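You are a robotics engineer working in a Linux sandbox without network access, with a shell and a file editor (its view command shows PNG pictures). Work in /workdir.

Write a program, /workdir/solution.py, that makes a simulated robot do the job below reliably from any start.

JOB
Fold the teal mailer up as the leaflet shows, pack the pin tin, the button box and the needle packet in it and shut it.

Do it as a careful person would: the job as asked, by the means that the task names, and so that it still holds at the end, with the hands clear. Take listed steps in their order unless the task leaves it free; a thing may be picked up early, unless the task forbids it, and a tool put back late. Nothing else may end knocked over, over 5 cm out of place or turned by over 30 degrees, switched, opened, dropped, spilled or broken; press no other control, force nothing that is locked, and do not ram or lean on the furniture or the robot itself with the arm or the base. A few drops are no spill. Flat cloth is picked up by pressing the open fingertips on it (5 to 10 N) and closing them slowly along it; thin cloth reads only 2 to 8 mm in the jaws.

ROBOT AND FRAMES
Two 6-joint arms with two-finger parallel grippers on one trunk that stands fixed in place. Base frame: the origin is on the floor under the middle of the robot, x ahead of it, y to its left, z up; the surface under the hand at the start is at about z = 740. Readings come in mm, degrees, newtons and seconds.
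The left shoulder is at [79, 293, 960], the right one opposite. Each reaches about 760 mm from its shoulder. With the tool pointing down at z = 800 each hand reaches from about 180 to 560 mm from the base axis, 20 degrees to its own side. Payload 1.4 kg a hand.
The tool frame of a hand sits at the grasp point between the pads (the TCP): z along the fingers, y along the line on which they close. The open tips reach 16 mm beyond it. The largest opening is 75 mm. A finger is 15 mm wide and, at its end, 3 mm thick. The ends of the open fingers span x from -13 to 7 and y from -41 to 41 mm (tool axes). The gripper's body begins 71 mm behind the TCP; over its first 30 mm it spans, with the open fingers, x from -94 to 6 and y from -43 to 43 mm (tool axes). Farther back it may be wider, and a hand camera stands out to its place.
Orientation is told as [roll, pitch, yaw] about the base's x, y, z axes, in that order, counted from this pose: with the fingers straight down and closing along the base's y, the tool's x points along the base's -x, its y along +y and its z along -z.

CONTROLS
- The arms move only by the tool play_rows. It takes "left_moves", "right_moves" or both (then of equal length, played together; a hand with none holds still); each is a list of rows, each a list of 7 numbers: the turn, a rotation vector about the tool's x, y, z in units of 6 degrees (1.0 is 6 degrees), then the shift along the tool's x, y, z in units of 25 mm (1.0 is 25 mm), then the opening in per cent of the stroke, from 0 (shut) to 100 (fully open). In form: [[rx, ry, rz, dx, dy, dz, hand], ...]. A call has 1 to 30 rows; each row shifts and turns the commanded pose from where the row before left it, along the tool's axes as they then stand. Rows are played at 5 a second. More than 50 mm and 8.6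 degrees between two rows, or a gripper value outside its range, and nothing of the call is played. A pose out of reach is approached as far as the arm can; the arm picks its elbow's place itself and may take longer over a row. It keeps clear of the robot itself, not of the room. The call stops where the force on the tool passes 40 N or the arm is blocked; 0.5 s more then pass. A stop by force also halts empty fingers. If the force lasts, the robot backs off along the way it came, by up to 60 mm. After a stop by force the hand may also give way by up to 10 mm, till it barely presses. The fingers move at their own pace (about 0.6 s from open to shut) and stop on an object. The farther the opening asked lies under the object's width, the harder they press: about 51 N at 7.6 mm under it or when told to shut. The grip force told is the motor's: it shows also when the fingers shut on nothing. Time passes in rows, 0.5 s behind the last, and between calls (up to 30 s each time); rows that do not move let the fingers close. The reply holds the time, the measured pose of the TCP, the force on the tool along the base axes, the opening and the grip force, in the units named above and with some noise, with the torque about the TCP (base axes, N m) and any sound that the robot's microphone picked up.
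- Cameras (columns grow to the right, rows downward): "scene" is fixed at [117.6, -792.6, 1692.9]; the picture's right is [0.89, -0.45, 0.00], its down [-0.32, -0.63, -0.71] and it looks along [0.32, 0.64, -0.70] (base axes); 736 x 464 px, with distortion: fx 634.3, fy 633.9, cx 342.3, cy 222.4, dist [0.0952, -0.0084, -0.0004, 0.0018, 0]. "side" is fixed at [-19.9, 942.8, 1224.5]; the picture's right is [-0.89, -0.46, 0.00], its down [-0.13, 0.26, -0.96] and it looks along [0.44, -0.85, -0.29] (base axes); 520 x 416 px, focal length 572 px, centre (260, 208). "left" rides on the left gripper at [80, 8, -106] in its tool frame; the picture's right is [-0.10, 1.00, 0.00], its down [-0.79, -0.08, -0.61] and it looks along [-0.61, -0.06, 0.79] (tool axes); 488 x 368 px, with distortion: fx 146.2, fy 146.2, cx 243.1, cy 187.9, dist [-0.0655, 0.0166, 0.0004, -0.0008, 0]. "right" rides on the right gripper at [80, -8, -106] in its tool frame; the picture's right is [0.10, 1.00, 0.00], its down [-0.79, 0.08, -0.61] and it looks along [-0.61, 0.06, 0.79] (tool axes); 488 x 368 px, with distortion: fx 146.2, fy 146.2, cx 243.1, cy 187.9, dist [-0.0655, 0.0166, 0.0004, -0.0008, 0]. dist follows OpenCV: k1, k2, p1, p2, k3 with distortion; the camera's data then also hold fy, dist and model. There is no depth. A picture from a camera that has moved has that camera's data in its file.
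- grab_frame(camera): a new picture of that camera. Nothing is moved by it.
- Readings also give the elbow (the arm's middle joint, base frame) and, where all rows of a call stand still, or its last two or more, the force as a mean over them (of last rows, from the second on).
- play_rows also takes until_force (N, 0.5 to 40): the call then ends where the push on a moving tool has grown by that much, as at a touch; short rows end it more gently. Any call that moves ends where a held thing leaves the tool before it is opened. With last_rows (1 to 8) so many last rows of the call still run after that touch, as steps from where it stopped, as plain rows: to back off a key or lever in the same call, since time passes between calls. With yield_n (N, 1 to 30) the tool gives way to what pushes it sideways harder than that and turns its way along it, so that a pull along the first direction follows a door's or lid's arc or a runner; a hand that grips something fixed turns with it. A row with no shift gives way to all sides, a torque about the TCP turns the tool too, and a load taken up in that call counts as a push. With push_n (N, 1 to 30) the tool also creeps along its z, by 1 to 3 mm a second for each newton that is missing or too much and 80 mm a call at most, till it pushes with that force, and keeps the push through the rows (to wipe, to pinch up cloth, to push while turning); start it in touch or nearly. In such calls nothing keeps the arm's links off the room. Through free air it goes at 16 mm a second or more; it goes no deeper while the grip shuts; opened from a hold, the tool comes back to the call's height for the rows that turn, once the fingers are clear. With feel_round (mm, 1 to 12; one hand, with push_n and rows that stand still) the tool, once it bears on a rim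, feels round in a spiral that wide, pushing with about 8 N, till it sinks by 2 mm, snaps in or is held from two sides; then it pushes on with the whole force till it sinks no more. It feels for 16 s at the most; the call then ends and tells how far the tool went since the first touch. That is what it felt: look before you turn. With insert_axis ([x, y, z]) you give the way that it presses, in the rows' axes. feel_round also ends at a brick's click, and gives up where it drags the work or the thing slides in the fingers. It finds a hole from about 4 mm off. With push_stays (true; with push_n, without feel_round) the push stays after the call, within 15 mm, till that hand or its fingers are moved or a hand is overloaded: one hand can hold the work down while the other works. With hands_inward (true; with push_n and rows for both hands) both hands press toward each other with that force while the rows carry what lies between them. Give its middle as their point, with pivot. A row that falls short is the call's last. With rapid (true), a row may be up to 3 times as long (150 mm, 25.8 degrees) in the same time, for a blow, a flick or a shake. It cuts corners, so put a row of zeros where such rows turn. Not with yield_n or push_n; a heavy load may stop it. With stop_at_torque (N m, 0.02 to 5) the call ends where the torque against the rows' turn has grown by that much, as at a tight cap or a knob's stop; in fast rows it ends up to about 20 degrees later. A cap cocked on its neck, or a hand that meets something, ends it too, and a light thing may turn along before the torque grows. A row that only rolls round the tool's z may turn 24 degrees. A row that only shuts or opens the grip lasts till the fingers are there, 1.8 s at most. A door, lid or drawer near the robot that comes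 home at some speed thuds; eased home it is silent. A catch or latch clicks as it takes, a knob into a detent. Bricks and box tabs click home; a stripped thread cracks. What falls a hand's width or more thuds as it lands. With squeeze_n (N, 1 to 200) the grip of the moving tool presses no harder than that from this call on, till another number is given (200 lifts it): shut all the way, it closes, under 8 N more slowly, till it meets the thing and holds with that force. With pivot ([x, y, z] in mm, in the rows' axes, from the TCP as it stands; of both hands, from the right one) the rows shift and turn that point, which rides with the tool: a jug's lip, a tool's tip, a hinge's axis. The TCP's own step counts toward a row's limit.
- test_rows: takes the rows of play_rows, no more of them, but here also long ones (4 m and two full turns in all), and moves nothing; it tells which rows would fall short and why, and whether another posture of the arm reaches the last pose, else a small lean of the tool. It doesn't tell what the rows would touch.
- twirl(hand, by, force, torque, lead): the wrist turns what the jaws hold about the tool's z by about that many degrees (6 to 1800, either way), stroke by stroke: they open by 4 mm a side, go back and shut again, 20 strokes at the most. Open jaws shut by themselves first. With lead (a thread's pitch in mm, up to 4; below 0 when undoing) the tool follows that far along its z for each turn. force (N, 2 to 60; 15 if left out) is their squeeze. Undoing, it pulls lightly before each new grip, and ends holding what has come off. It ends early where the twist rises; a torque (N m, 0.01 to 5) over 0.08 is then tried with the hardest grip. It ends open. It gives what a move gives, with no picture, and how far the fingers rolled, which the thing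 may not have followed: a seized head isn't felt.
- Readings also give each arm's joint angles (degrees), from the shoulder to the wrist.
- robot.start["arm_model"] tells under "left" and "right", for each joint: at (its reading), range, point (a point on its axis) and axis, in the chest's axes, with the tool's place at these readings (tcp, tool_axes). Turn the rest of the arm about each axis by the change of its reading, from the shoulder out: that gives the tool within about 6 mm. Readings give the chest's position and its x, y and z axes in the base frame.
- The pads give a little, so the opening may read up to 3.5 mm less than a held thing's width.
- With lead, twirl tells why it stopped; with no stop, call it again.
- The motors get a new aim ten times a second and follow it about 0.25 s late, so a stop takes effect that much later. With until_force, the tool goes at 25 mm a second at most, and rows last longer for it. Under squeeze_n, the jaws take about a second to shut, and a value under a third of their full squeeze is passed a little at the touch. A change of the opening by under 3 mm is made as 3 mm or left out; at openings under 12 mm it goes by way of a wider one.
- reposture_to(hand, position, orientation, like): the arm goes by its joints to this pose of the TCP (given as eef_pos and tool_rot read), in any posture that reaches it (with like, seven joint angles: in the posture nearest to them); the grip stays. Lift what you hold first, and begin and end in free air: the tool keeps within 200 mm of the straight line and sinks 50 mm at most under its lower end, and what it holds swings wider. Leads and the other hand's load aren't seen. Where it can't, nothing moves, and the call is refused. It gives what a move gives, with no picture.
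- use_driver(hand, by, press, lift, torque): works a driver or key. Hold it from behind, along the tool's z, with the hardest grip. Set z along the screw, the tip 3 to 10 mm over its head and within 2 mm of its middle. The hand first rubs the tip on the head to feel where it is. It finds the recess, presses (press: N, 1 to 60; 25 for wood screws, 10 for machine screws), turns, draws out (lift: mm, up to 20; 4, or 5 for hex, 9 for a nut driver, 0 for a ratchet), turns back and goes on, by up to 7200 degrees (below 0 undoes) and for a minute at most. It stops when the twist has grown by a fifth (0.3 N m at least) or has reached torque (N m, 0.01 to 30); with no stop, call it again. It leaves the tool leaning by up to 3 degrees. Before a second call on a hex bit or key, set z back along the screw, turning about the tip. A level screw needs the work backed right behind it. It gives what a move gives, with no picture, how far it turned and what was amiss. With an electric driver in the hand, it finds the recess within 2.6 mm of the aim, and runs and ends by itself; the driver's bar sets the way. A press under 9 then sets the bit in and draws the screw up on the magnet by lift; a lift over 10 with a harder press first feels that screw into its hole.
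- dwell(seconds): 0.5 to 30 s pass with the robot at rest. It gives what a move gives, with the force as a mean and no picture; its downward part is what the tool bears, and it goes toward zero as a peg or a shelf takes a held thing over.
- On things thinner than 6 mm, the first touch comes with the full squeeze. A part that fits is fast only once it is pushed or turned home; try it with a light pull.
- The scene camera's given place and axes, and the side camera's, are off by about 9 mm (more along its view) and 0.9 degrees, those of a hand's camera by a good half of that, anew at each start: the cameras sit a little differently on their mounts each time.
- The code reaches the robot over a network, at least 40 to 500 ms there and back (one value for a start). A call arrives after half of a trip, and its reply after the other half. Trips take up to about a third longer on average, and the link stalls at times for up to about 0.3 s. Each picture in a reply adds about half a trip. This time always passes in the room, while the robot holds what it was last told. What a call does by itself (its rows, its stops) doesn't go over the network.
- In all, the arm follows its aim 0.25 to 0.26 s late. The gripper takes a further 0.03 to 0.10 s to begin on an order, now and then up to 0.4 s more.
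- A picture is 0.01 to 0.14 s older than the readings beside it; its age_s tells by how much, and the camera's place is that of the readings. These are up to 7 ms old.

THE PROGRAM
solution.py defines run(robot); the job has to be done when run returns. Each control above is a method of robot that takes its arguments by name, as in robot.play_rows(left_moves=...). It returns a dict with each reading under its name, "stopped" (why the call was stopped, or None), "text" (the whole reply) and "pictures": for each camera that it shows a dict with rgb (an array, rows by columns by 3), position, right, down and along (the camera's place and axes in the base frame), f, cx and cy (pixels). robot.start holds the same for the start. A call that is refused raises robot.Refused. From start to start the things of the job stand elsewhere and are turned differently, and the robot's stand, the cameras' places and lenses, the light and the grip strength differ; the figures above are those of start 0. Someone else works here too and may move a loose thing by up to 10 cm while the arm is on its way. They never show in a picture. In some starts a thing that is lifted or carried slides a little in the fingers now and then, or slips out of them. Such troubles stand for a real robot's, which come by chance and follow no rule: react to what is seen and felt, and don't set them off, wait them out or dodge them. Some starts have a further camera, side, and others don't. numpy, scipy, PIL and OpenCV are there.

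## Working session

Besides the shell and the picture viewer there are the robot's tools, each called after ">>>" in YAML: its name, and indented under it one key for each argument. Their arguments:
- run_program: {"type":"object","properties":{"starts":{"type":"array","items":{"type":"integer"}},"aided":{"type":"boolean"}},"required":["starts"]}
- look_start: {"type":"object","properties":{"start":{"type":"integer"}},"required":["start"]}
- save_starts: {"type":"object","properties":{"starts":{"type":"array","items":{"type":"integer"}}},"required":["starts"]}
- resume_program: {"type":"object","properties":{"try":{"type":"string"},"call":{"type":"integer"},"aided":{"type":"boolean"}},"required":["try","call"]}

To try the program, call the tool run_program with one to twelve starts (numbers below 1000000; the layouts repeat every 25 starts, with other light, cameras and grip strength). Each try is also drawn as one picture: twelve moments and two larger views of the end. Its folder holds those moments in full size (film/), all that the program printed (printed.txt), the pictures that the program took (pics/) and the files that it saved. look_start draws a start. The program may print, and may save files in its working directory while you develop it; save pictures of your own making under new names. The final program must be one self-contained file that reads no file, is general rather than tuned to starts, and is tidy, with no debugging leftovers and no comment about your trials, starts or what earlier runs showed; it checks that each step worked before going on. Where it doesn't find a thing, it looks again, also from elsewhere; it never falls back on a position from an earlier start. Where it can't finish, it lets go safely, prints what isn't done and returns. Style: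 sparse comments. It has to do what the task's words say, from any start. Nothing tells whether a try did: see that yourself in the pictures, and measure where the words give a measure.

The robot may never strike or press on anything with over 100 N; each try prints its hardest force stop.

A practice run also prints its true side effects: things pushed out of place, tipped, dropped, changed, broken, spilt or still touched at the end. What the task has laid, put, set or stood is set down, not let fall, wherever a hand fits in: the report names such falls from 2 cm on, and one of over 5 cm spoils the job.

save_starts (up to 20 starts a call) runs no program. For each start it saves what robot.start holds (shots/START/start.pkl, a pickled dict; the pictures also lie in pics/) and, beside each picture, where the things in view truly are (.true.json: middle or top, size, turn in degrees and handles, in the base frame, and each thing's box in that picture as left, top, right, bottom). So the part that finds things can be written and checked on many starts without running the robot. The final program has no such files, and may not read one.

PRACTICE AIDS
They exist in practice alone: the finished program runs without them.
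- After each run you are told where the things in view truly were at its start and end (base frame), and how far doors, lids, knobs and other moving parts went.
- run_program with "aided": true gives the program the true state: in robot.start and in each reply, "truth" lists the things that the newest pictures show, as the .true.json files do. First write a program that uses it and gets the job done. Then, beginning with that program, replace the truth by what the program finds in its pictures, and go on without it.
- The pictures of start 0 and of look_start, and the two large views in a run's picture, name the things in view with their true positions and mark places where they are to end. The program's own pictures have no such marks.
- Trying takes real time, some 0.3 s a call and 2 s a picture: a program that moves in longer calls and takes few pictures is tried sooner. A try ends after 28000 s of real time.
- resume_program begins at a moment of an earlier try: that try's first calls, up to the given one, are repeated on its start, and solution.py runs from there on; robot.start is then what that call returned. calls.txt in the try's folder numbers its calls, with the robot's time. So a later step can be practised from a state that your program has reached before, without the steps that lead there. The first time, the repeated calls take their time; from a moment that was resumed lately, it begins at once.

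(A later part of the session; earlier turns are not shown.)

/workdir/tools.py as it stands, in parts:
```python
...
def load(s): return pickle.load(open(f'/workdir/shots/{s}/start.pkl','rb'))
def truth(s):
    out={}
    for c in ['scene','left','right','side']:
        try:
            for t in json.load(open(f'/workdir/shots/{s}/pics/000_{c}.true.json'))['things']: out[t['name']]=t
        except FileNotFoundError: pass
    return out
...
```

```bash
cd /workdir && cat steps.py steps2.py solution.py
```

```text
from exp import *
SG={'left':1,'right':-1}
def drag(g,to,depth):
    B0=g.B.copy(); B1=place(*to); Bm=interp(B0,B1,.5)
    L={h:np.array([0,20,1.5])+Bm[:3,:3].T@[0,90*SG[h],0] for h in SG}
    V={h:unit(apply(B1,L[h])-apply(B0,L[h]))*10 for h in SG}
    def P(t,dz): return {h:wtool(apply(interp(B0,B1,t),L[h])+Z*dz,lean(V[h][0]-12,V[h][1]+(18 if h=='left' else -8)),-X) for h in SG}
    g.both(P(0,70),{h:0 for h in SG},tag=None); g.both(P(0,8),tag=None); g.both(P(0,-depth),step=4,tag='press')
    Q=[P(t,-depth) for t in np.linspace(.1,1,10)]
    g.both({h:[q[h] for q in Q] for h in SG},step=10,tag='drag')
    g.both(P(1,12),step=6,tag=None); g.both(P(1,100),tag='dragged'); g.set(at=to)
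def hold(g,h,T,w=0,N=14):
    g.move(h,up(T,70),w,tag=None); g.move(h,up(T,8),tag=None); g.move(h,up(T,-4),step=5,tag='touch')
    g.held=getattr(g,'held',{}); g.held[h]=T if g.dry else g.true(h)
    g.move(h,g.load(h,g.held[h],[0,0,-N],(7,0,16)),step=6,tag='hold')
def release(g,h,z=90):
    g.move(h,g.held[h],step=6,rest=0,tag=None); g.move(h,up(g.held[h],z),tag=None)
def lift(g,h,key,hinge,n,L,zdir,xdir,angs,pre):
    hinge=np.array(hinge,float); n=np.array(n,float)
    def W(a,r,dz=0):
        c,s=cs(a); return g.tool(hinge+n*(r*c+3)+Z*(r*s-1.5+dz),zdir,xdir)
    for k in range(3):
        g.move(h,W(0,L+5,40),0,tag=None); g.move(h,W(0,L+5,8),0,tag=None); g.move(h,W(0,L+5,-4),0,step=4,tag='land')
        g.move(h,[W(0,L-pre,-3),W(0,L-pre,0)],0,step=3,rest=0,tag='pre')
        g.move(h,[W(a,L-pre) for a in angs],0,step=12,rest=0,tag='arc')
        g.move(h,W(angs[-1],L+20,5),0,step=12,tag='off')
        if g.ang.get(key,9)>5: break
def tipb(g,h): return apply(inv(g.B)@g.true(h),[0,0,16])
def chain_end(Ls,angs):
    a=np.radians(np.cumsum(angs)); return np.array([np.cos(a)@Ls,np.sin(a)@Ls]),a[-1]
class Plane:
    def __init__(s,g,hinge,n,xdir,side=0): s.side=side; s.g=g; s.o=np.array(hinge,float); s.n=np.array(n,float); s.x=xdir
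    def __call__(s,u,z,ln,at=(7,0,16)):
        c,sn=cs(ln); return s.g.tool(s.o+s.n*u+Z*z,-Z*c-s.n*sn,s.x,(0,0,0))@pose(rot(Y,-s.side),[0,0,0])@pose(np.eye(3),-np.array(at))
    def uz(s,h): p=tipb(s.g,h)-s.o; return np.array([p@s.n,p[2]])
def raise_edge(g,h,W,Ls,path,pre):
    L=sum(Ls)+3; n=g.B[:3,:3]@W.n
    g.move(h,W(L+6,40,0),0,tag=None); g.move(h,W(L+6,6,0),0,tag=None); g.move(h,W(L+6,-5.5,0),0,step=4,tag='land')
    g.move(h,[g.load(h,W(L,z,0),-n*pre) for z in(-4.5,-1)],0,step=3,rest=0,tag='pre')
    Ts=[]
    for angs,ln in path:
        (u,z),a=chain_end(Ls,angs); f=pre*np.interp(np.degrees(a),[25,60],[1,.35])
        Ts.append(g.load(h,W(u+3,z-1.5,ln),-f*(n*np.cos(a)+Z*np.sin(a)*.5)))
    g.move(h,Ts,0,step=12,rest=0,tag='arc')
def on_wall(b,r=44): c,s=cs(b); return r*c+4*s,r*s-4*c
def push_wall(g,h,W,arc,b,ln,wait=8):
    g.move(h,[W(*on_wall(a),l) for a,l in arc],0,step=10,tag='push')
    want=np.array(on_wall(b)); aim=want.copy(); c,s=cs(b); n=np.array([-s,c])
    for k in range(4):
        g.move(h,W(*aim,ln),0,step=6,tag='over')
        e=(want-W.uz(h))@n
        if e<1 or g.dry: break
        aim+=n*e
    g.wait(wait)
def on_lid(W,b,lam,s=76,dz=0):
    (u,z),_=chain_end([55,s],[b,lam-b]); return W(u,z+dz,90-lam)
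def grip_lid(g,h,W):
    b=5; lam=19
    def P(s):
        (u,z),_=chain_end([55,76],[b,lam-b]); e=max(lam,27); c,sn=cs(e); return W(u+c*s,z+sn*s,90-e)
    g.move(h,P(85),66,tag=None); g.move(h,P(0),step=12,tag='around'); g.move(h,P(0),0,rest=4,tag='grip')
    return b,lam
def fold_back(g,h,W,b0,lam0,b,lam=60):
    g.move(h,[on_lid(W,x,np.interp(x,[b0,70],[max(lam0,27),lam]),dz=-1) for x in np.linspace(b0+10,135,9)],step=10,tag='fold')
    aim=b
    for k in range(4):
        g.move(h,on_lid(W,b,lam,76-(aim-b)*np.radians(55)),step=5,tag='over')
        c,s=cs(lam); H=W.uz(h)-76*np.array([c,s]); got=180-np.degrees(np.arcsin(H[1]/55)); log('  got',round(got,1),H)
        if b-got<1 or g.dry: break
        aim+=b-got
    g.wait(8)
def home(g,h): g.move(h,wtool([330,230*SG[h],930],D,-X),tag=None)
def carry(g,h,to):
    W=Plane(g,[0,46.5,0],Y,X,28); g.move(h,[on_lid(W,100,60),on_lid(W,110,85)],step=12,tag='upright')
    B0=g.B.copy(); L=inv(B0)@g.aim[h]
    g.move(h,[interp(B0,place(*to),t)@L for t in np.linspace(.1,1,10)],step=12,tag='carry'); g.set(at=to)
    g.move(h,g.aim[h],100,rest=4,tag='open'); g.move(h,g.aim[h]@pose(np.eye(3),[0,0,-85]),tag='up')
def drag2(g,to,L,N=12):
    B0=g.B.copy(); B1=place(*to)
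    def P(t,dz,f=0):
        out={}
        for h in SG:
            p=np.array([*L[h],1.5]); v=unit(apply(interp(B0,B1,t+.05),p)-apply(interp(B0,B1,t-.05),p))
            T=wtool(apply(interp(B0,B1,t),p)+Z*dz,lean(-8,12*SG[h]),-X); out[h]=g.load(h,T,f*(-Z*N+v*2.5)) if f else T
        return out
    g.both(P(0,70),{h:0 for h in SG},tag=None); g.both(P(0,8),tag=None); g.both(P(0,-3),step=4,tag='touch')
    Q=[P(t,0,1) for t in np.linspace(0,1,10)]
    g.both({h:[q[h] for q in Q] for h in SG},step=10,tag='drag')
    g.both(P(1,12),step=6,tag=None); g.both(P(1,100),tag='dragged'); g.set(at=to)
def tuck_lift(g,h,W,pre=8):
    Ls=[55,89.8,48.7]; L=sum(Ls)+3
    g.move(h,W(L+6,40,0),0,tag=None); g.move(h,W(L+6,6,0),0,tag=None); g.move(h,W(L+6,-5.5,0),0,step=4,tag='land')
    g.move(h,[W(L-pre,-4.5,0),W(L-pre,-1.5,0)],0,step=3,rest=0,tag='pre')
    Ts=[]
    for t,l in((8,8),(18,22),(30,35),(45,45),(60,48),(75,48)):
        (u,z),a=chain_end(Ls,np.array([.48,.39,.13])*t); Ts.append(W(u+3-pre*np.cos(a),z-1.5-pre*np.sin(a),l))
    g.move(h,Ts,step=12,rest=0,tag='arc')
    g.move(h,[W(150,125,48),W(195,85,52),W(225,75,55)],step=14,tag='off')
def back_wall(g,side=10):
    g.move('right',g.tool([0,200,110],D,X),0,tag=None)
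    hold(g,'left',g.tool([0,-25,1.5],lean(0,-28),X)); g.pic('right')
    h='right'; W=Plane(g,[0,46.5,0],Y,X,side)
    tuck_lift(g,h,W)
    if not g.dry and g.ang['lid']<6: raise Abort
    b,lam=grip_lid(g,h,W); fold_back(g,h,W,b,lam,152,75)
    g.move(h,[on_lid(W,x,l) for x,l in((130,70),(110,60),(88,50))],step=10,tag='back'); g.set(back=84,lid=-35)
    release(g,'left',130)
    return W
def push(g,h,legs,f=2,at=(0,0,16),tag='push',tries=4,tol=1):
    for i,leg in enumerate(legs):
        T,n=leg[-1]; c=(apply(g.load(h,T,n,at),at)-apply(T,at))@n
        for k in range(tries if i==len(legs)-1 else 1):
            g.move(h,[g.load(h,T,f*n,at) for T,n in (leg if k==0 else leg[-1:])],step=8,rest=0,tag=f'{tag} f{f:.1f}')
            e=(apply(T,at)-apply(g.true(h),at))@n
            if g.dry: break
            f=np.clip(f+.8*e/c,0,25)
            if e<tol: break
def front_grip(g,x=25):
    B0=g.B.copy(); G=g.aim['right']; piv=np.array([0,46.5,0]); R=rot(X,-14)
    h='left'; V=Plane(g,[x,-46.5,0],-Y,X,0); A=(0,0,16)
    def P(u,z,ln): return B0@inv(g.B)@V(u,z,ln,A)
    def grip(a,dz=-2,r=30): c,s=cs(a); return P(r*c,r*s+dz,90-a)
    if g.r['left_gripper_width']<1 or g.dry:
        g.move(h,P(100,90,62),80,tag=None)
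        g.move('right',B0@pose(R,piv-R@piv+Z*36)@inv(B0)@G,step=8,tag='tip')
        g.move(h,[P(90,44,62),P(28,44,62)],step=12,tag='around'); g.move(h,g.aim[h],0,rest=4,tag='grip')
        g.both({'right':G,h:grip(30,0)},step=8,tag='lower')
    g.move('right',G,66,rest=3,tag='open'); g.move('right',G@pose(np.eye(3),[0,0,-90]),tag='away')
    g.move(h,[grip(a,0) for a in range(40,91,10)],step=12,tag='roll'); g.wait(2)
    g.move(h,[grip(a,0) for a in(70,52)],step=12,tag='unroll'); g.move(h,g.aim[h],35,rest=3,tag='open')
    g.move(h,grip(52,0,85),tag='out'); g.set(front=45)
def front_over(g,x=25,b=150):
    h='left'; V=Plane(g,[x,-46.5,0],-Y,X,0); A=(0,0,16)
    def face(a,r=44,ln=52):
        c,s=cs(a); return V(r*c+3*s,r*s-3*c,ln,A),g.B[:3,:3]@[0,s,c]
    g.move(h,V(75,50,52,A),0,tag=None)
    g.move('right',g.tool([x,40,190],lean(0,7),X),0,tag=None)
    hold(g,'right',g.tool([x,13,1.5],lean(0,7),X),N=20)
    push(g,h,[[face(a) for a in leg] for leg in((30,50,70),(85,100),(115,130),(140,b))]); g.wait(8)
    g.move(h,[face(a)[0] for a in (130,105,80)]+[V(50,90,45,A)],step=12,tag='off'); g.set(front=88,panels=True)
    release(g,'right',130)
def wall_grip(g,s,x=30,z=30,ln=38,tilt=0):
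    return g.tool([s*x,-46.5,0],D,s*X,(0,0,0))@pose(rot(X,-s*tilt),[0,0,0])@pose(rot(Y,-ln),[0,0,-z])@pose(np.eye(3),[0,0,-16])
def take_wall(g,h):
    s=-SG[h]; T=wall_grip(g,s)
    g.move(h,up(T,110),45,tag=None); g.move(h,T,step=12,tag='astride'); g.move(h,T,0,rest=4,tag='grip'); g.held[h]=inv(g.B)@T
def carry(g,h,to):
    B0=g.B.copy(); L=g.held[h]
    g.move(h,[interp(B0,place(*to),t)@L for t in np.linspace(.1,1,10)],step=12,tag='carry'); g.set(at=to)
    g.held[h]=g.aim[h]; g.move(h,g.load(h,g.aim[h],[0,0,-8]),step=6,tag='press')
def ear(g,h,t,a0,b=155,ln=48):
    s=-SG[h]
    def P(a,r=30,dz=0):
        c,sn=cs(a); e=np.array([s*c,-t*sn,0]); m=np.array([-s*sn,-t*c,0])
        return g.tool(np.array([75*s,46.5*t,20+dz])+r*e-(1.5+3*abs(c)+5*abs(sn))*m,lean(s*ln,0),s*X),g.B[:3,:3]@m
    g.move(h,[P(a0-15,70,50)[0],P(a0-15,60)[0],P(a0-15,34)[0]],0,tag='behind')
    push(g,h,[[P(a) for a in leg] for leg in((a0,20,45,70),(90,110),(125,140),(b,))],f=1.5,tag='ear'); g.wait(8)
    g.move(h,[P(a)[0] for a in(130,100,75)]+[P(45,55,10)[0]],step=12,tag='off')
    g.set(**{('fear' if t<0 else 'bear')+('R' if s>0 else 'L'):90})
def let_go(g,h):
    T=g.held[h]; g.move(h,T,step=6,rest=0,tag=None); g.move(h,T,40,rest=3,tag=None); g.move(h,up(T,110),tag='let go'); home(g,h)
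def grip_hold(g,h):
    take_wall(g,h); g.held[h]=g.aim[h]; g.move(h,g.load(h,g.aim[h],[0,0,-8]),step=6,tag='press')
def side(g,h,y=-12):
    s=-SG[h]; o='left' if h=='right' else 'right'; B0=g.B.copy(); H=g.held[o]
    def P(x,z,ln,w,f=1):
        c,sn=cs(ln); return B0@inv(g.B)@g.tool([s*(x+f*(w/2+1.5)*c),y,z-f*(w/2+1.5)*sn],lean(s*ln,0),-Y)
    def pt(psi,tau,r=33):
        (u,z),a=chain_end([55.1,6.8,r],[psi,tau/2,tau/2]); return 78.3+u+3*np.sin(a),z-3*np.cos(a)
    g.move(h,P(235,50,55,0),0,tag=None); g.move(o,up(H,26),step=8,tag='lift')
    g.move(h,[P(215,8,55,0),P(175,7,55,0)],step=12,tag='under')
    g.both({o:[H,g.load(o,H,[0,0,-8])],h:[P(*pt(12,6),55,0)]*2},step=8,tag='lower')
    for leg in ([(30,14,55,0),(45,20,56,10)],[(60,28,58,35),(75,36,58,50)],[(88,45,58,52)]):
        g.move(h,[P(*pt(a,b),l,w) for a,b,l,w in leg],[w/.75 for *_,w in leg],step=10,tag='rise'); g.pic(h); log('   ',g.angs())
    for leg in ([(40,45,52),(38,30,50)],[(36,15,46),(34,0,40)],[(25,0,34),(16,0,28)]):
        g.move(h,[P(80,z,l,w,-1) for z,l,w in leg],[w/.75 for *_,w in leg],step=8,tag='roll'); g.pic(h); log('   ',g.angs())
    g.move(h,[P(80,16,0,w,-1) for w in(20,12,10)],[20/.75,12/.75,0],step=4,rest=4,tag='pinch'); g.pic(h); log('   ',g.angs(),g.r['text'][-300:])
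    g.move(h,g.aim[h],35,rest=3,tag='open'); g.move(h,up(g.aim[h],90),tag='out'); g.pic(h); log('   ',g.angs())
from steps import *
OTHER={'left':'right','right':'left'}; LR={1:'R',-1:'L'}
def take_wall(g,h):
    T=wall_grip(g,SG[h],26,35,50)
    g.move(h,up(T,90),40,tag=None); g.move(h,T,step=12,tag='astride'); g.move(h,T,0,rest=4,tag='grip'); g.held[h]=inv(g.B)@T
def grip_hold(g,h):
    take_wall(g,h); g.held[h]=g.aim[h]; g.move(h,g.load(h,g.aim[h],[0,0,-8]),step=6,tag='press')
def shift(g,h,to):
    g.move(h,g.held[h],step=6,rest=0,tag=None); g.held[h]=inv(g.B)@g.held[h]; carry(g,h,to)
def home(g,h): g.move(h,wtool([380,230*SG[h],900],lean(0,15*SG[h]),-X+Y*SG[h]),tag=None)
def let_go(g,h):
    T=g.held[h]; g.move(h,T,step=6,rest=0,tag=None); g.move(h,T,40,rest=3,tag=None); g.move(h,[up(T,30),pose(np.eye(3),g.B[:3,0]*SG[h]*70+Z*80)@T],tag='let go'); home(g,h)
FH=np.array([0,6,12,21,28,34,42,50,59,66]); FX=np.array([-8,-11,-17,-26,-33,-40,-52,-68,-88,-92]); FT=np.array([3,3,3.5,5,7,9,12,16,21,23])
FING=np.array([[x,s*np.interp(h,FH,FT),16-h] for h in range(0,66,2) for x in np.linspace(np.interp(h,FH,FX),7,12) for s in(-1,1)])
def touch(g,T,name,ang):
    F=frames(g.B,ang)[name]; p=apply(inv(F)@T,FING); k=inside(PAN[name]['poly'],p[:,:2])
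    return pose(np.eye(3),-F[:3,2]*(p[k,2].max()+1.5))@T,F[:3,2]
def ear(g,h,t,a0,b=155):
    s=SG[h]; name=('fear' if t<0 else 'bear')+LR[s]; wall='front' if t<0 else 'back'
    def P(a,r=30,dz=0):
        A={wall:90 if t<0 else np.interp(a,[60,120],[88,78]),name:a}; F=inv(g.B)@frames(g.B,A)[name]
        tip=apply(F,[s*(75+r+(3*(a<80) if t>0 else 0)),t*(46.5+np.interp(a,[60,120],[20 if t<0 else 11,16])),0])
        T=g.tool(tip,lean(s*52,np.interp(a,[60,120],[0,12])),s*X) if t<0 else g.tool(tip,lean(s*32,np.interp(a,[60,120],[10,-8])),np.array([-s,.15,0]))
        T,n=touch(g,T,name,A); return up(T,dz),n
    T,n=P(a0); back=pose(np.eye(3),-7*n)@T; out=pose(np.eye(3),g.B[:3,0]*s*30)@back
    g.move(h,up(out,110),0,tag=None); g.move(h,[out,back],0,tag='behind')
    push(g,h,[[P(a) for a in leg] for leg in((a0,0,20,40),(55,70),(90,110),(125,140),(b,))],f=1.5,tag='ear'); g.wait(8)
    g.move(h,[P(a,30,2)[0] for a in(130,100,75)]+[pose(np.eye(3),g.B[:3,0]*s*25+Z*15)@P(60)[0],pose(np.eye(3),g.B[:3,0]*s*45+Z*110)@P(60)[0]],step=12,tag='off')
    g.set(**{name:90})
def square(g,h,b0=76):
    s=SG[h]
    def P(b,dz=0):
        return g.tool(np.array([75*s,46.5,dz])+rot(X,b-90)@[0,-24,24],rot(X,(b-84)*.5)@lean(s*10,0),Y)
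    g.move(h,P(b0,100),40,tag=None); g.move(h,P(b0),step=12,tag='astride'); g.move(h,P(b0),0,rest=4,tag='grip')
    g.move(h,[P(85),g.load(h,P(92),g.B[:3,:3]@[0,-2,-2])],step=6,rest=4,tag='square')
    g.move(h,P(88),35,rest=3,tag='open'); g.move(h,P(88,90),tag='up')
def side(g,h,y=18):
    s=SG[h]; o=OTHER[h]; B0=g.B.copy(); H=g.held[o]
    def P(x,z,ln,w,f=1,y=y):
        c,sn=cs(ln); return B0@inv(g.B)@g.tool([s*(x+f*(w/2+1.5)*c),y,z-f*(w/2+1.5)*sn],lean(s*ln,0),Y)
    def pt(psi,tau,r=33):
        (u,z),a=chain_end([55.1,6.8,r],[psi,tau/2,tau/2]); return 78.3+u+3*np.sin(a),z-3*np.cos(a)
    g.move(h,P(212,50,45,0,y=-15),0,tag=None); g.move(o,up(H,40),step=8,tag='lift')
    g.move(h,[P(210,6,45,0,y=-15),P(176,6,48,0,y=-15)],step=12,tag='under')
    g.both({o:[H,g.load(o,H,[0,0,-8])],h:[P(*pt(12,6),52,0,y=-10)]*2},step=8,tag='lower')
    L=[(30,14,55,0),(45,20,56,10),(60,28,58,35),(75,36,58,50),(88,45,58,52)]
    g.move(h,[P(*pt(a,b),l,w,y=np.interp(a,[12,60],[-10,y])) for a,b,l,w in L],[w/.75 for *_,w in L],step=10,tag='rise')
    L=[(40,45,52),(38,30,50),(36,15,46),(34,0,40),(30,0,34),(26,0,28)]
    g.move(h,[P(80,z,l,w,-1) for z,l,w in L],[w/.75 for *_,w in L],step=8,tag='roll')
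    lock(g,h,y)
def lock(g,h,y=18,w=9):
    s=SG[h]
    def P(z): return g.tool([s*75,y,z],D,Y)
    g.move(h,P(16),28/.75,step=4,rest=0,tag='down')
    g.move(h,[P(16)]*4,[22/.75,17/.75,13/.75,w/.75],rest=3,tag='close')
    g.move(h,P(8),step=3,rest=1,tag='drag')
    g.move(h,P(12),25/.75,rest=3,tag='open'); g.move(h,up(g.aim[h],70),tag='out')
    T=g.tool([s*74,5,57],lean(s*8,0),Y)
    g.move(h,up(T,20),0,tag=None); g.move(h,up(T,3),tag=None); g.move(h,g.load(h,T,[0,0,-14]),step=4,tag='press'); g.move(h,up(T,70),tag='up')
    g.set(**{k+LR[s]:90 for k in('outer','top','inner')})
def lidf(lid): return pose(rot(X,90+lid),[0,46.5,55.1])
def wing(g,h,s,lid0,lid1=-39,b=160,l0=20,l1=20):
    def P(a,back=0,r=29,y=50,t=None):
        t=a/b if t is None else t; L=g.B@lidf(lid0+(lid1-lid0)*t); c,sn=cs(a); e=np.array([s*c,0,sn]); cl,sl=cs(l0+(l1-l0)*t)
        return L@wtool(np.array([67*s,y,0])+r*e,-(Y*cl+e*sl),-e)@pose(np.eye(3),[0,0,-back])
    g.move(h,up(P(0,50),50),55,tag=None); g.move(h,[P(0,50),P(0)],step=14,tag='astride'); g.move(h,P(0),0,rest=4,tag='grip')
    if g.dry and hasattr(g.robot,'F'): del g.robot.F
    g.move(h,[P(a) for a in(20,40,60,80,100)],step=12,tag='roll'); g.move(h,[P(a) for a in(120,140,b)],step=10,tag='over'); g.wait(8)
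    g.move(h,[P(a,t=1) for a in(140,120,100)],step=12,tag='back'); g.move(h,P(100,t=1),30,rest=3,tag='open')
    g.set(lid=lid1,panels=True,**{'wing'+LR[s]:95})
    g.move(h,[P(100,45,t=1),up(P(100,60,t=1),50)],tag='off')
def tuck(g,h,lid0,lid1=-95,b=145,l=33,d=28,x=12):
    s=SG[h]; cl,sl=cs(l)
    def P(lid,a,back=0):
        L=g.B@lidf(lid)@pose(rot(X,a),[0,89.8,0]); return L@wtool([x*s,d,0],-(Y*cl+s*X*sl),s*X)@pose(np.eye(3),[0,0,-back])
    g.move(h,up(P(lid0,0,45),30),50,tag=None); g.move(h,[P(lid0,0,45),P(lid0,0)],step=14,tag='astride'); g.move(h,P(lid0,0),0,rest=4,tag='grip')
    if g.dry and hasattr(g.robot,'F'): del g.robot.F
    Q=lambda t:P(lid0+(lid1-lid0)*t,b*t)
    g.move(h,[Q(t) for t in np.linspace(.1,1,10)],step=12,tag='roll'); g.set(lid=lid1,tuck=b,panels=True); g.wait(8); 
    if g.dry: g.move(h,Q(1),tag='check'); del g.robot.F
    g.move(h,[P(-75,115),P(-55,95),P(-40,88)],step=12,tag='back'); g.move(h,P(-40,88),30,rest=3,tag='open')
    g.set(lid=-42,tuck=87,panels=True); g.move(h,[P(-40,88,40),up(P(-40,88,50),50)],tag='off')
def wedge(g,h,e,gam,w,u=26,back=0,l=30,x=10):
    s=SG[h]; L=lidf(90-e); c,sn=cs(e+gam); z=np.array([0,c,-sn]); n=np.array([0,sn,c]); cl,sl=cs(l)
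    p=apply(L,[x,89.8-u,-1.5])
    return g.tool(p-n*w/2,z*cl-s*X*sl,s*X)@pose(np.eye(3),[0,0,-back])
def shut(g,h,e0,to=(385,-40,155)):
    o=OTHER[h]; W=lambda *a,**k:wedge(g,h,*a,**k)
    def note(): g.pic(h); log('   ',g.angs())
    g.move(h,up(W(e0+7,-7,72,back=45),30),96,tag=None); g.move(h,[W(e0+7,-7,72,back=45),W(e0+7,-7,72)],step=14,tag='astride')
    if g.dry and hasattr(g.robot,'F'): del g.robot.F
    g.move(h,[W(e,e0-e,72) for e in np.linspace(e0,92,4)],step=12,tag='sweep'); note()
    shut2(g,h)
def jaw(gam,beta,u=26):
    c,s=cs(gam); cp,sp=cs(180-beta-gam); a=u*c-1.5*s; n=-u*s-1.5*c
    return (1.5+a*sp)/cp-n
def shut2(g,h,beta=122,g0=42):
    o=OTHER[h]
    def M(Q,tag,**k): g.move(h,[wedge(g,h,e,a,jaw(a,b)) for e,a,b in Q],[jaw(a,b)/.75 for e,a,b in Q],step=8,tag=tag,**k)
    M([(92,g0,95),(92,30,110),(92,15,beta)],'pinch',rest=2)
    g.set(lid=-2,tuck=beta,panels=True); let_go(g,o); g.pic(h); log('   ',g.angs())
    if g.dry: del g.robot.F
    M([(80,17,beta),(65,20,beta)],'lower'); M([(50,24,beta),(35,28,beta)],'lower'); M([(28,30,beta),(21,32,beta)],'enter')
    g.move(h,[wedge(g,h,21,a,w) for a,w in((45,42),(58,55))],[42/.75,55/.75],step=8,tag='open')
    g.move(h,[wedge(g,h,e,a,55) for e,a in((14,70),(7,82),(0,88))],step=6,tag='down')
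    T=g.aim[h]; g.move(h,g.load(h,T,[0,0,-10]),step=4,rest=3,tag='press')
    g.move(h,[T,up(T,70)],step=10,tag='up')
import sys; sys.path.insert(0,'/workdir')
from steps2 import *
START=16
@guarded
def run(robot):
    g=Rig(robot,START); g.set(at=(385,-24,105),back=90,lid=-39,front=90,wingL=94,wingR=94,panels=True,**{k+s:90 for k in('bear','fear','outer','top','inner') for s in 'LR'})
    if g.dry: home(g,'left'); grip_hold(g,'right'); g.move('left',up(wedge(g,'left',92,42,70),50)); del g.robot.F
    shut2(g,'left'); home(g,'left'); g.wait(5); g.pic('scene'); log(g.ang)
```

```bash
cd /workdir && cat geo.py dry.py lg tools.py; ls runs tmp
```

```text
from vis import *
from scipy.spatial.distance import cdist
LIM=np.array([[-148,173],[-88,118],[2,175],[-88,88],[2,178],[-118,118.]])
SG={'left':1,'right':-1}
def aik(h,T):
    s=SG[h]; x,z=T[:3,0]*[1,s,1],T[:3,2]*[1,s,1]
    W=T[:3,3]*[1,s,1]-44*x-166.3*z-[60,300,960]
    a=np.arctan2(W[1],W[0]); er=np.array([np.cos(a),np.sin(a),0]); n=np.array([-er[1],er[0],0])
    p=np.arctan2(-z[2],z@er); u=er*np.cos(p)-np.array([0,0,np.sin(p)])
    P=W-74*u-20*er; r,hh=P@er,P[2]; d=np.hypot(r,hh); L1,L2=264,252.24
    over=max(0,d-(L1+L2-.01)); d-=over
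    q2=np.pi/2-np.arctan2(hh,r)-np.arccos(np.clip((L1*L1+d*d-L2*L2)/(2*L1*d),-1,1))
    q3=np.pi-np.arccos(np.clip((L1*L1+L2*L2-d*d)/(2*L1*L2),-1,1))+np.arctan2(60,245)
    q4=p-q2-q3+np.pi/2; q5=np.pi/2+np.arcsin(z@n)
    x0=np.cross(n,u); y0=np.cross(z,x0); q6=-np.arctan2(x@y0,x@x0)
    q=np.degrees([-a,q2,q3,q4,q5,q6])
    m=np.minimum(q-LIM[:,0],LIM[:,1]-q); m[2]=min(m[2],q[2]-24)-over
    E=np.array([60,300,960])+20*er
    pts=np.array([E,E+L1*(er*np.sin(q2)+[0,0,np.cos(q2)]),E+P,W+[60,300,960],W+[60,300,960]-50*x0])*[1,s,1]
    return q,m,pts
def finger_pts(w):
    out=[]
    for hgt,x0,t in ((0,-8,3),(6,-11,3),(12,-17,3.5),(21,-26,5),(28,-33,7),(34,-40,9),(42,-52,12),(50,-68,16),(59,-88,21),(66,-92,23),(76,-92,23)):
        for x in np.linspace(x0,7,2+int((7-x0)/7)):
            for s in(-1,1):
                for y in (0,t): out.append([x,s*(w/2+y),16-hgt,0])
    return out
def hand(w):
    o=finger_pts(w)
    o+=[[x,y,z,0] for x in np.linspace(-94,6,11) for y in np.linspace(-43,43,9) for z in(-71,-85) if abs(y)>40 or x<-90 or x>5]
    o+=[[-44,0,z,30] for z in range(-100,-170,-12)]
    o+=[[x,0,-106,6] for x in range(-10,80,10)]+[[80,0,-108,18]]
    return np.array(o,float)
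def arm(h,T,w):
    q,m,P=aik(h,T); H=hand(w); S=[np.c_[apply(T,H[:,:3]),H[:,3]]]
    for i,r in ((0,38),(1,35),(2,36),(3,42)):
        S.append(np.c_[np.linspace(P[i],P[i+1],10),np.full(10,r)])
    return np.vstack(S)
def gap(A,B):
    d=cdist(A[:,:3],B[:,:3])-A[:,3:]-B[:,3]; i,j=np.unravel_index(d.argmin(),d.shape); return d[i,j],i,j
def part(i):
    n=len(finger_pts(0)); N=len(hand(0))
    return 'finger' if i<n else 'rail' if i<N-16 else 'motor' if i<N-10 else 'cam' if i<N else ['upper','fore','wrist','j5'][(i-N)//10]
def panel_gap(S,F):
    out={}
    for n in NAMES:
        X=apply(inv(F[n]),S[:,:3]); a=PAN[n]['poly']; b=np.roll(a,-1,0)-a
        v=X[:,None,:2]-a; t=np.clip((v*b).sum(-1)/(b*b).sum(-1),0,1); e=np.linalg.norm(v-t[...,None]*b,axis=-1).min(1)
        e=np.where(inside(a,X[:,:2]),0,e); d=np.hypot(e,np.maximum(np.abs(X[:,2])-1.5,0))-S[:,3]
        out[n]=(d.min(),int(d.argmin()))
    return out
if __name__=='__main__':
    from tools import load
    for h in SG:
        c=Chain(load(0),h); q=np.array([20,50,80,40,60,-70.]); print(aik(h,c.fk(np.radians(q)))[0])
import sys,os,pickle,importlib.util
sys.path.insert(0,'/workdir')
from geo import *
from tools import load,truth
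class Fake:
    class Refused(Exception): pass
    dry=True
    def __init__(s,n):
        s.start=load(n); s.tr=truth(n); s.start['truth']=list(s.tr.values()); s.T={h:read_pose(s.start,h) for h in SG}; s.w={h:75 for h in SG}; s.n=0
    def reply(s):
        r={'stopped':None,'text':'','truth':[],'pictures':s.start['pictures'],'t':0}
        for h,T in s.T.items():
            q=aik(h,T)[0]; r.update({h+'_eef_pos':T[:3,3],h+'_tool_rot':to_rpy(T[:3,:3]),h+'_joint angles':np.insert(q,2,0),h+'_gripper_width':s.w[h],h+'_finger_force':0,h+'_contact_force':np.zeros(3)})
        return r
    def play_rows(s,left_moves=None,right_moves=None,**kw):
        M={h:m for h,m in(('left',left_moves),('right',right_moves)) if m}; s.n+=1; bad={}
        def note(k,v,lim,x=''):
            if v<lim and v<bad.get(k,(1e9,))[0]: bad[k]=(v,x)
        for i in range(len(next(iter(M.values())))):
            for h,m in M.items():
                r=np.array(m[i]); s.T[h]=s.T[h]@pose(rv(np.radians(r[:3]*6)),r[3:6]*25); s.w[h]=r[6]*.75
            S={h:arm(h,s.T[h],s.w[h]) for h in SG}
            d,a,b=gap(S['left'],S['right']); note('arms',d,12,part(a)+'/'+part(b))
            for h in M:
                m=aik(h,s.T[h])[1]; note(h+' ik',m.min(),5,f'j{m.argmin()+1}')
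                A=np.r_[S[h][:-40],S[h][-28:]]; q=np.c_[A[:,0]-160,A[:,2]-865]
                note(h+' platform',(np.linalg.norm(np.maximum(q,0),axis=1)+np.minimum(q.max(1),0)-A[:,3]).min(),8)
                z=S[h][40:,2]-S[h][40:,3]-740; j=z.argmin()+40; note(h+' table',z.min(),5 if j>120 else -99,part(j))
                if hasattr(s,'F'):
                    for n,(d,j) in panel_gap(S[h][:-20],s.F()).items(): note(h[0]+'-'+n,d,3,part(j)+f'@{16-hand(0)[j,2]:.0f}' if part(j)=='finger' else part(j))
        s.bad=' '.join(f'[{k} {v:.0f} {x}]' for k,(v,x) in bad.items())
        return s.reply()
    def dwell(s,seconds): return s.reply()
    def grab_frame(s,camera): return s.reply()
if __name__=='__main__':
    os.chdir('/workdir/tmp')
    sp=importlib.util.spec_from_file_location('sol',sys.argv[2] if len(sys.argv)>2 else '/workdir/solution.py'); m=importlib.util.module_from_spec(sp); sp.loader.exec_module(m)
    m.run(Fake(int(sys.argv[1])))
#!/bin/bash
for d in $(ls -d /workdir/runs/* | tail -${1:-1}); do echo "== $(basename $d) $(tail -1 $d/calls.txt | cut -c1-14)"; head -${2:-60} $d/log.txt | sed 's/  */ /g' | cut -c1-240; done
import pickle, json, numpy as np, cv2
def load(s): return pickle.load(open(f'/workdir/shots/{s}/start.pkl','rb'))
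def truth(s):
    out={}
    for c in ['scene','left','right','side']:
        try:
            for t in json.load(open(f'/workdir/shots/{s}/pics/000_{c}.true.json'))['things']: out[t['name']]=t
        except FileNotFoundError: pass
    return out
def save(name,rgb): cv2.imwrite('/workdir/tmp/'+name, rgb[...,::-1])
def project(p,P):
    P=np.asarray(P,float); d=P-p['position']
    x=d@p['right']; y=d@p['down']; z=d@p['along']
    x=x/z;y=y/z
    if 'dist' in p:
        k1,k2,p1,p2,k3=p['dist']; r=x*x+y*y; g=1+k1*r+k2*r*r+k3*r**3
        x,y=x*g+2*p1*x*y+p2*(r+2*x*x), y*g+p1*(r+2*y*y)+2*p2*x*y
    return np.stack([p['f']*x+p['cx'],p.get('fy',p['f'])*y+p['cy']],-1)
def rect(p,c,yaw,xr=(-220,220),yr=(-130,260),s=3,z=743):
    xs=np.arange(xr[0],xr[1],1/s); ys=np.arange(yr[1],yr[0],-1/s)
    X,Y=np.meshgrid(xs,ys); a=np.radians(yaw)
    P=np.stack([c[0]+X*np.cos(a)-Y*np.sin(a),c[1]+X*np.sin(a)+Y*np.cos(a),X*0+z],-1)
    uv=project(p,P).astype(np.float32)
    return cv2.remap(p['rgb'],uv[...,0],uv[...,1],cv2.INTER_CUBIC)
runs:
003_start4
004_start4
005_start16
005_start4
005_start7
006_start16
007_start16
008_start16
009_start16
010_start16
011_start16
012_start16
012_start4
012_start7
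013_start16
014_start16
015_start16
016_start16
017_start16
018_start16
019_start16
020_start16
021_start16
022_start16
023_start16
024_start16
024_start4
024_start7
025_start16
025_start7
026_start16
026_start4
026_start7
027_start16
028_start16
029_start16
030_start16
031_start16
032_start16
033_start16
034_start16
035_start16
036_start16
037_start16
038_start16
039_start16
040_start16
041_start16
042_start16
043_start16
044_start16
045_start16
046_start16
047_start16
048_start16
049_start16
050_start16
051_start16
052_start16
053_start16

tmp:
a.png
arm1.py
arm2.py
avg.npy
avg.png
cal0.pkl
cal0.py
dump.pkl
e1.py
e2.py
e3.py
e4.py
e5.py
e6.py
fit1.py
g.png
leaf.png
log.txt
m0.png
m1.png
m2.png
mount.pkl
pr.py
r.png
res.pkl
seg.py
state.pkl
stiff.py
t.py
top.py
tpl.py
```

```bash
cd /workdir
ls runs/053_start16 runs/053_start16/film; cat tmp/cal0.py tmp/fit1.py; cat shots/16/pics/000_scene.true.json | head -c 3000
```

```text
runs/053_start16:
calls.txt
film
film.png
log.txt
pics
printed.txt
solution.py
state.pkl

runs/053_start16/film:
00_532s.png
01_532s.png
02_560s.png
03_560s.png
04_560s.png
05_591s.png
06_591s.png
07_608s.png
08_608s.png
09_608s.png
10_608s.png
11_608s.png
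exec(open('/workdir/tmp/arm2.py').read().split('mount={}')[0])
out={}
for (s,h),L in res.items():
    ch=Chain(load(s),h); rows=[]
    for r,Tc,C0,C,Hs,good,rr in L:
        q=np.radians(np.array(r[h+'_joint angles'])[J]); T,ax,pt,_=ch.fk(q,True)
        D=inv(C0)@C; y=np.r_[D[:3,3],np.degrees(logr(D[:3,:3]))]
        Jq=np.r_[C0[:3,:3].T@np.cross(ax,C0[:3,3]-pt).T*np.pi/180,C0[:3,:3].T@ax.T]
        if np.median(np.abs(rr[good]))<0.4: rows.append((y,Jq,Hs))
    A=[np.hstack([np.eye(6),r[1]]) for r in rows]; P=np.diag([1/5**2]*3+[1/0.5**2]*3+[1/2**2]*6)
    W=[np.linalg.inv(np.linalg.inv(r[2])+r[1]@r[1].T*0.2**2) for r in rows]
    x=np.linalg.solve(P+sum(a.T@w@a for a,w in zip(A,W)),sum(a.T@w@r[0] for a,w,r in zip(A,W,rows)))
    out[s,h]=x; print(s,h,x)
pickle.dump(out,open('/workdir/tmp/cal0.pkl','wb'))
import sys; sys.path.insert(0,'/workdir')
from tools import load,truth,save,pickle
from vis import *
def measure(p,C,X,N,R):
    f=p['rgb'].astype(np.float32)
    uv=proj(p,C,X); n=proj(p,C,X+N*0.5)-uv; t=proj(p,C,X+np.cross([0,0,1],N)*0.5)-uv
    t/=np.linalg.norm(t,axis=1)[:,None]+1e-9; m=np.c_[t[:,1],-t[:,0]]; m*=np.sign((m*n).sum(1))[:,None]
    ds=np.arange(-R-3,R+3.01,0.5)
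    prof=sum(sample(f,uv[:,None]+ds[None,:,None]*m[:,None]+k*t[:,None]) for k in(-1,0,1))/3
    s=prof[...,1]-prof[...,0]; tot=prof.sum(-1)/3+8
    w=5
    si=s[:,:-2*w]; so=s[:,2*w:]; 
    g=np.zeros_like(si); g=(s[:,w-1:-w-1]-s[:,w+1:len(ds)-w+1])
    ok=(si/tot[:,:-2*w]>0.25)&(so/tot[:,2*w:]<-0.03)&(tot[:,2*w:]>0.6*tot[:,:-2*w])
    sc=np.where(ok,g*np.exp(-0.5*(ds[w:-w]/(R*0.8))**2),0)
    k=sc.argmax(1); i=np.arange(len(k)); good=sc[i,k]>2
    seg=s[i[:,None],k[:,None]+np.arange(2*w+1)]
    a=np.clip((seg-seg[:,-1:])/(seg[:,:1]-seg[:,-1:]+1e-6),0,1)
    d=ds[k]+(a.sum(1)-0.5)*0.5+0.24
    H,W=f.shape[:2]; z=apply(inv(C),X)[:,2]
    good&=(z>10)&(uv[:,0]>3)&(uv[:,0]<W-4)&(uv[:,1]>3)&(uv[:,1]<H-4)
    return uv,m,d,good
def fitcam(p,B,C0=None,Rs=(25,18,12,8,5,3,2,2)):
    C=cam_pose(p) if C0 is None else C0; C0=C.copy(); tot=np.zeros(6)
    X=apply(B,EP+[0,0,TH]); N=EN@B[:3,:3].T
    for R in Rs:
        uv,m,d,good=measure(p,C,X,N,R)
        Jm=np.zeros((len(X),6))
        for k in range(6):
            e=np.zeros(6); e[k]=1e-2
            Jm[:,k]=((proj(p,C@pose(rv(np.radians(e[3:])),e[:3]),X)-uv)*m).sum(1)/1e-2
        x=np.zeros(6); P=np.diag([1/10**2]*3+[1/4**2]*3)
        for it in range(6):
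            r=d-Jm@x; sg=max(0.3,R/5); w=good/(1+(r/sg)**2)**(1 if it else 0)/sg**2/4
            Hs=Jm.T@(w[:,None]*Jm)+P
            x=np.linalg.solve(Hs,Jm.T@(w*d)-P@tot)
        tot+=x; C=C@pose(rv(np.radians(x[3:])),x[:3])
    r=d-Jm@x
    return C,Hs,good,r
if __name__=='__main__':
  np.set_printoptions(precision=1,suppress=True,linewidth=200)
  res={}
  for s in (4,7,16):
    st,o=pickle.load(open(f'/workdir/runs/005_start{s}/cal.pkl','rb'))
    m=truth(s)['teal mailer']; B=pose(rot([0,0,1],m['yaw']),[*m['centre'][:2],741.5]); ims=[]
    for h,r,p,T in o:
        C,Hs,good,rr=fitcam(p,B); C0=cam_pose(p); M=read_pose(r,h); Tt=C@inv(C0)@M
        if s==4: print(h,good.sum(),(np.abs(rr[good])<1).mean().round(2),np.median(np.abs(rr[good])).round(2),'tip',Tt[:3,3]-M[:3,3],'rot',np.degrees(logr(C[:3,:3]@C0[:3,:3].T)),'sd',np.sqrt(np.diag(np.linalg.inv(Hs))))
        ims.append(draw(p,C,frames(B,{}),1)); res.setdefault((s,h),[]).append((r,T,C0,C,Hs,good,rr))
    if s==4: save('g.png',np.vstack([np.hstack(ims[i:i+4]) for i in (0,4,20)]))
  pickle.dump(res,open('/workdir/tmp/res.pkl','wb'))
{"time_s": 0.0, "things": [{"name": "teal mailer", "centre": [381.0, -85.0, 741.0], "size": [156.0, 93.0, 3.0], "yaw": -96.0, "tilt": 0, "foot_top_z": [740.0, 743.0], "box": [231, 278, 291, 340]}, {"name": "pin tin", "centre": [453.0, 193.0, 748.0], "size": [56.0, 34.0, 16.0], "yaw": 127.0, "tilt": 0, "foot_top_z": [740.0, 756.0], "box": [248, 216, 274, 231]}, {"name": "teal mailer inside", "top": [385.0, -85.0, 743.0], "size": [112.0, 66.0], "yaw": -96.0}, {"name": "button box", "centre": [558.0, 167.0, 748.0], "size": [52.0, 34.0, 16.0], "yaw": -42.0, "tilt": 0, "foot_top_z": [740.0, 756.0], "box": [293, 210, 320, 227]}, {"name": "needle packet", "centre": [563.0, 77.0, 748.0], "size":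 [62.0, 26.0, 16.0], "yaw": 71.0, "tilt": 0, "foot_top_z": [740.0, 756.0], "box": [315, 228, 326, 251]}, {"name": "teal mailer front wall", "centre": [308.0, -77.0, 741.0], "moves": "turns", "axis": [0.1, 0.99, 0.0], "pivot": [335.0, -80.0, 741.0], "now": -0.0, "shut_open": [90.0, 0.0], "box": [204, 287, 240, 346]}, {"name": "teal mailer left front ear", "centre": [319.0, 17.0, 741.0], "handles": [[324.0, 31.0, 741.0]], "moves": "turns", "axis": [0.99, -0.1, 0.0], "pivot": [315.0, -2.0, 741.0], "now": -0.0, "shut_open": [90.0, 0.0], "box": [205, 274, 229, 291]}, {"name": "teal mailer right front ear", "centre": [299.0, -172.0, 741.0], "handles": [[302.0, -186.0, 741.0]], "moves": "turns", "axis": [-0.99, 0.1, 0.0], "pivot": [299.0, -151.0, 741.0], "now": -0.0, "shut_open": [90.0, 0.0], "box": [211, 340, 241, 361]}, {"name": "teal mailer left outer wall", "centre": [392.0, 21.0, 741.0], "moves": "turns", "axis": [0.99, -0.1, 0.0], "pivot": [389.0, -7.0, 741.0], "now": -0.0, "shut_open": [90.0, 0.0], "box": [228, 262, 276, 286]}, {"name": "teal mailer right outer wall", "centre": [370.0, -190.0, 741.0], "moves": "turns", "axis": [-0.99, 0.1, 0.0], "pivot": [373.0, -162.0, 741.0], "now": -0.0, "shut_open": [90.0, 0.0], "box": [240, 331, 296, 363]}, {"name": "teal mailer back wall", "centre": [455.0, -92.0, 741.0], "moves": "turns", "axis": [-0.1, -0.99, 0.0], "pivot": [428.0, -89.0, 741.0], "now": -0.0, "shut_open": [90.0, 0.0], "box": [276, 275, 319, 330]}, {"name": "teal mailer left wall top", "centre": [395.0, 52.0, 741.0], "moves": "turns", "axis": [0.99, -0.1, 0.0], "pivot": [395.0, 48.0, 741.0], "now": -0.0, "shut_open": [90.0, 0.0], "box": [229, 261, 271, 269]}, {"name": "teal mailer right wall top", "centre": [367.0, -221.0, 741.0], "moves": "turns", "axis": [-0.99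, 0.1, 0.0], "pivot": [368.0, -217.0, 741.0], "now": -0.0, "shut_open": [90.0, 0.0], "box": [246, 353, 295, 365]}, {"name": "teal mailer left back ear", "centre": [463.0, 2.0, 741.0], "handles": [[461.0, 17.0, 741.0]], "moves": "turns", "axis": [0.99, -0.1, 0.0], "pivot": [463.0, -18.0, 741.0], "now": 0.0, "shut_open": [90.0, 0.0], "box": [275, 264, 301, 279]}, {"name": "teal mailer right back ear", "centre": [444.0, -186.0, 741.0], "handles": [[438.0, -200.0, 741.0]], "moves": "turns", "axis": [-0.
```

View /workdir/start0/pics/000_scene.png

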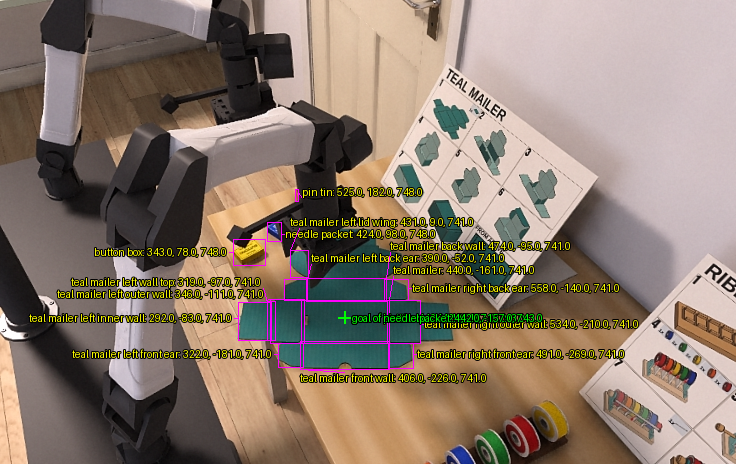

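```bash
cd /workdir && cat tmp/top.py && python3 - <<'E'
from tools import *
import numpy as np
for s in range(25):
    t=truth(s); m=t['teal mailer']
    print(s,m['centre'][:2],m['yaw'],[(n[:3],t[n]['centre'][:2],t[n]['yaw']) for n in('pin tin','button box','needle packet') if n in t],list(load(s)['pictures']), [k for k in t if 'teal' not in k and k not in('pin tin','button box','needle packet')])
E
```

```text
import sys; sys.path.insert(0,'/workdir')
from tools import *
ims=[]
for s in range(25):
    st=load(s); P=st['pictures']
    xs=np.arange(950,100,-3.6); ys=np.arange(480,-620,-3.6); Yy,Xx=np.meshgrid(ys,xs); W=np.stack([Xx,Yy,Xx*0+740],-1)
    uv=project(P['scene'],W).astype(np.float32); im=cv2.remap(P['scene']['rgb'],uv[...,0],uv[...,1],cv2.INTER_LINEAR)
    for x in(200,400,600,800): cv2.line(im,(0,int((950-x)/3.6)),(8,int((950-x)/3.6)),(255,255,255))
    for x in(200,400,600,800):
        for y in(-400,-200,0,200,400): cv2.circle(im,(int((480-y)/3.6),int((950-x)/3.6)),1,(255,0,255),-1)
    cv2.putText(im,str(s),(10,14),0,.5,(255,255,0)); ims.append(im)
save('g.png',np.vstack([np.hstack(ims[i:i+5]) for i in range(0,25,5)]))
0 [440.0, -161.0] -28.0 [('pin', [525.0, 182.0], -11.0), ('but', [343.0, 78.0], -169.0), ('nee', [424.0, 98.0], 112.0)] ['scene', 'right', 'left', 'side'] []
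1 [335.0, -116.0] -119.0 [('pin', [381.0, 148.0], 152.0), ('but', [474.0, 115.0], -102.0), ('nee', [554.0, -29.0], 133.0)] ['scene', 'right', 'left', 'side'] []
2 [488.0, -218.0] -116.0 [('pin', [430.0, -30.0], 82.0), ('but', [529.0, 101.0], 117.0), ('nee', [673.0, 81.0], 176.0)] ['scene', 'right', 'left', 'side'] []
3 [472.0, -202.0] -96.0 [('pin', [504.0, 121.0], 51.0), ('but', [616.0, 132.0], 97.0), ('nee', [578.0, -14.0], -1.0)] ['scene', 'right', 'left', 'side'] []
4 [412.0, -29.0] -91.0 [('pin', [649.0, 137.0], -26.0), ('but', [692.0, 218.0], 62.0), ('nee', [518.0, 223.0], -57.0)] ['scene', 'right', 'left', 'side'] []
5 [399.0, -184.0] -25.0 [('pin', [296.0, 61.0], -51.0), ('but', [286.0, -37.0], -134.0), ('nee', [382.0, 109.0], 174.0)] ['scene', 'right', 'left', 'side'] []
6 [311.0, -57.0] -109.0 [('pin', [265.0, 148.0], -134.0), ('but', [556.0, 130.0], 106.0), ('nee', [479.0, 113.0], -138.0)] ['scene', 'right', 'left', 'side'] []
7 [447.0, -123.0] -91.0 [('pin', [559.0, 164.0], 76.0), ('but', [554.0, 65.0], 162.0), ('nee', [635.0, 152.0], -76.0)] ['scene', 'right', 'left', 'side'] []
8 [470.0, -118.0] 152.0 [('pin', [471.0, 161.0], 65.0), ('but', [434.0, 274.0], -117.0), ('nee', [710.0, 260.0], 23.0)] ['scene', 'right', 'left', 'side'] []
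9 [365.0, -244.0] 118.0 [('pin', [501.0, 20.0], -77.0), ('but', [406.0, -28.0], 75.0), ('nee', [312.0, 29.0], 97.0)] ['scene', 'right', 'left', 'side'] []
10 [388.0, -100.0] 113.0 [('pin', [315.0, 134.0], 119.0), ('but', [391.0, 140.0], -92.0), ('nee', [627.0, 169.0], -75.0)] ['scene', 'right', 'left', 'side'] []
11 [499.0, -168.0] 163.0 [('pin', [420.0, 9.0], -71.0), ('but', [669.0, 85.0], 61.0), ('nee', [543.0, -24.0], 10.0)] ['scene', 'right', 'left', 'side'] []
12 [339.0, -94.0] 18.0 [('pin', [256.0, 205.0], 168.0), ('but', [457.0, 92.0], -173.0), ('nee', [479.0, 186.0], 85.0)] ['scene', 'right', 'left', 'side'] []
13 [372.0, -227.0] -80.0 [('pin', [310.0, 81.0], 11.0), ('but', [549.0, 19.0], 29.0), ('nee', [404.0, 145.0], -84.0)] ['scene', 'right', 'left', 'side'] []
14 [503.0, -92.0] 42.0 [('pin', [672.0, 245.0], 175.0), ('but', [467.0, 155.0], 175.0), ('nee', [606.0, 157.0], -99.0)] ['scene', 'right', 'left', 'side'] []
15 [461.0, -130.0] 13.0 [('pin', [376.0, 130.0], -20.0), ('but', [630.0, 22.0], -40.0), ('nee', [526.0, 126.0], -74.0)] ['scene', 'right', 'left', 'side'] []
16 [381.0, -85.0] -96.0 [('pin', [453.0, 193.0], 127.0), ('but', [558.0, 167.0], -42.0), ('nee', [563.0, 77.0], 71.0)] ['scene', 'right', 'left', 'side'] []
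17 [420.0, -114.0] -109.0 [('pin', [425.0, 141.0], 113.0), ('but', [654.0, 162.0], -17.0), ('nee', [516.0, 133.0], -153.0)] ['scene', 'right', 'left', 'side'] []
18 [454.0, -100.0] 57.0 [('pin', [445.0, 192.0], -56.0), ('but', [368.0, 147.0], -75.0), ('nee', [442.0, 105.0], -87.0)] ['scene', 'right', 'left', 'side'] []
19 [406.0, -288.0] -95.0 [('pin', [434.0, 97.0], 75.0), ('but', [483.0, -28.0], 54.0), ('nee', [566.0, 94.0], 17.0)] ['scene', 'right', 'left', 'side'] []
20 [470.0, -203.0] -172.0 [('pin', [488.0, 73.0], -140.0), ('but', [402.0, -15.0], 167.0), ('nee', [607.0, -18.0], 140.0)] ['scene', 'right', 'left', 'side'] []
21 [273.0, -124.0] -98.0 [('pin', [339.0, 127.0], 3.0), ('but', [434.0, 53.0], -173.0), ('nee', [441.0, 133.0], -112.0)] ['scene', 'right', 'left', 'side'] []
22 [457.0, -170.0] -162.0 [('pin', [467.0, 137.0], 54.0), ('but', [502.0, 27.0], 113.0), ('nee', [600.0, 129.0], 18.0)] ['scene', 'right', 'left', 'side'] []
23 [429.0, -176.0] 155.0 [('pin', [507.0, 139.0], 54.0), ('but', [471.0, 53.0], -19.0), ('nee', [317.0, 81.0], -117.0)] ['scene', 'right', 'left', 'side'] []
24 [302.0, -162.0] -77.0 [('pin', [380.0, 11.0], 112.0), ('but', [401.0, 101.0], -17.0), ('nee', [510.0, 155.0], -135.0)] ['scene', 'right', 'left', 'side'] []
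```

```bash
cd /workdir && python3 tmp/top.py
```

```text
(no output)
```

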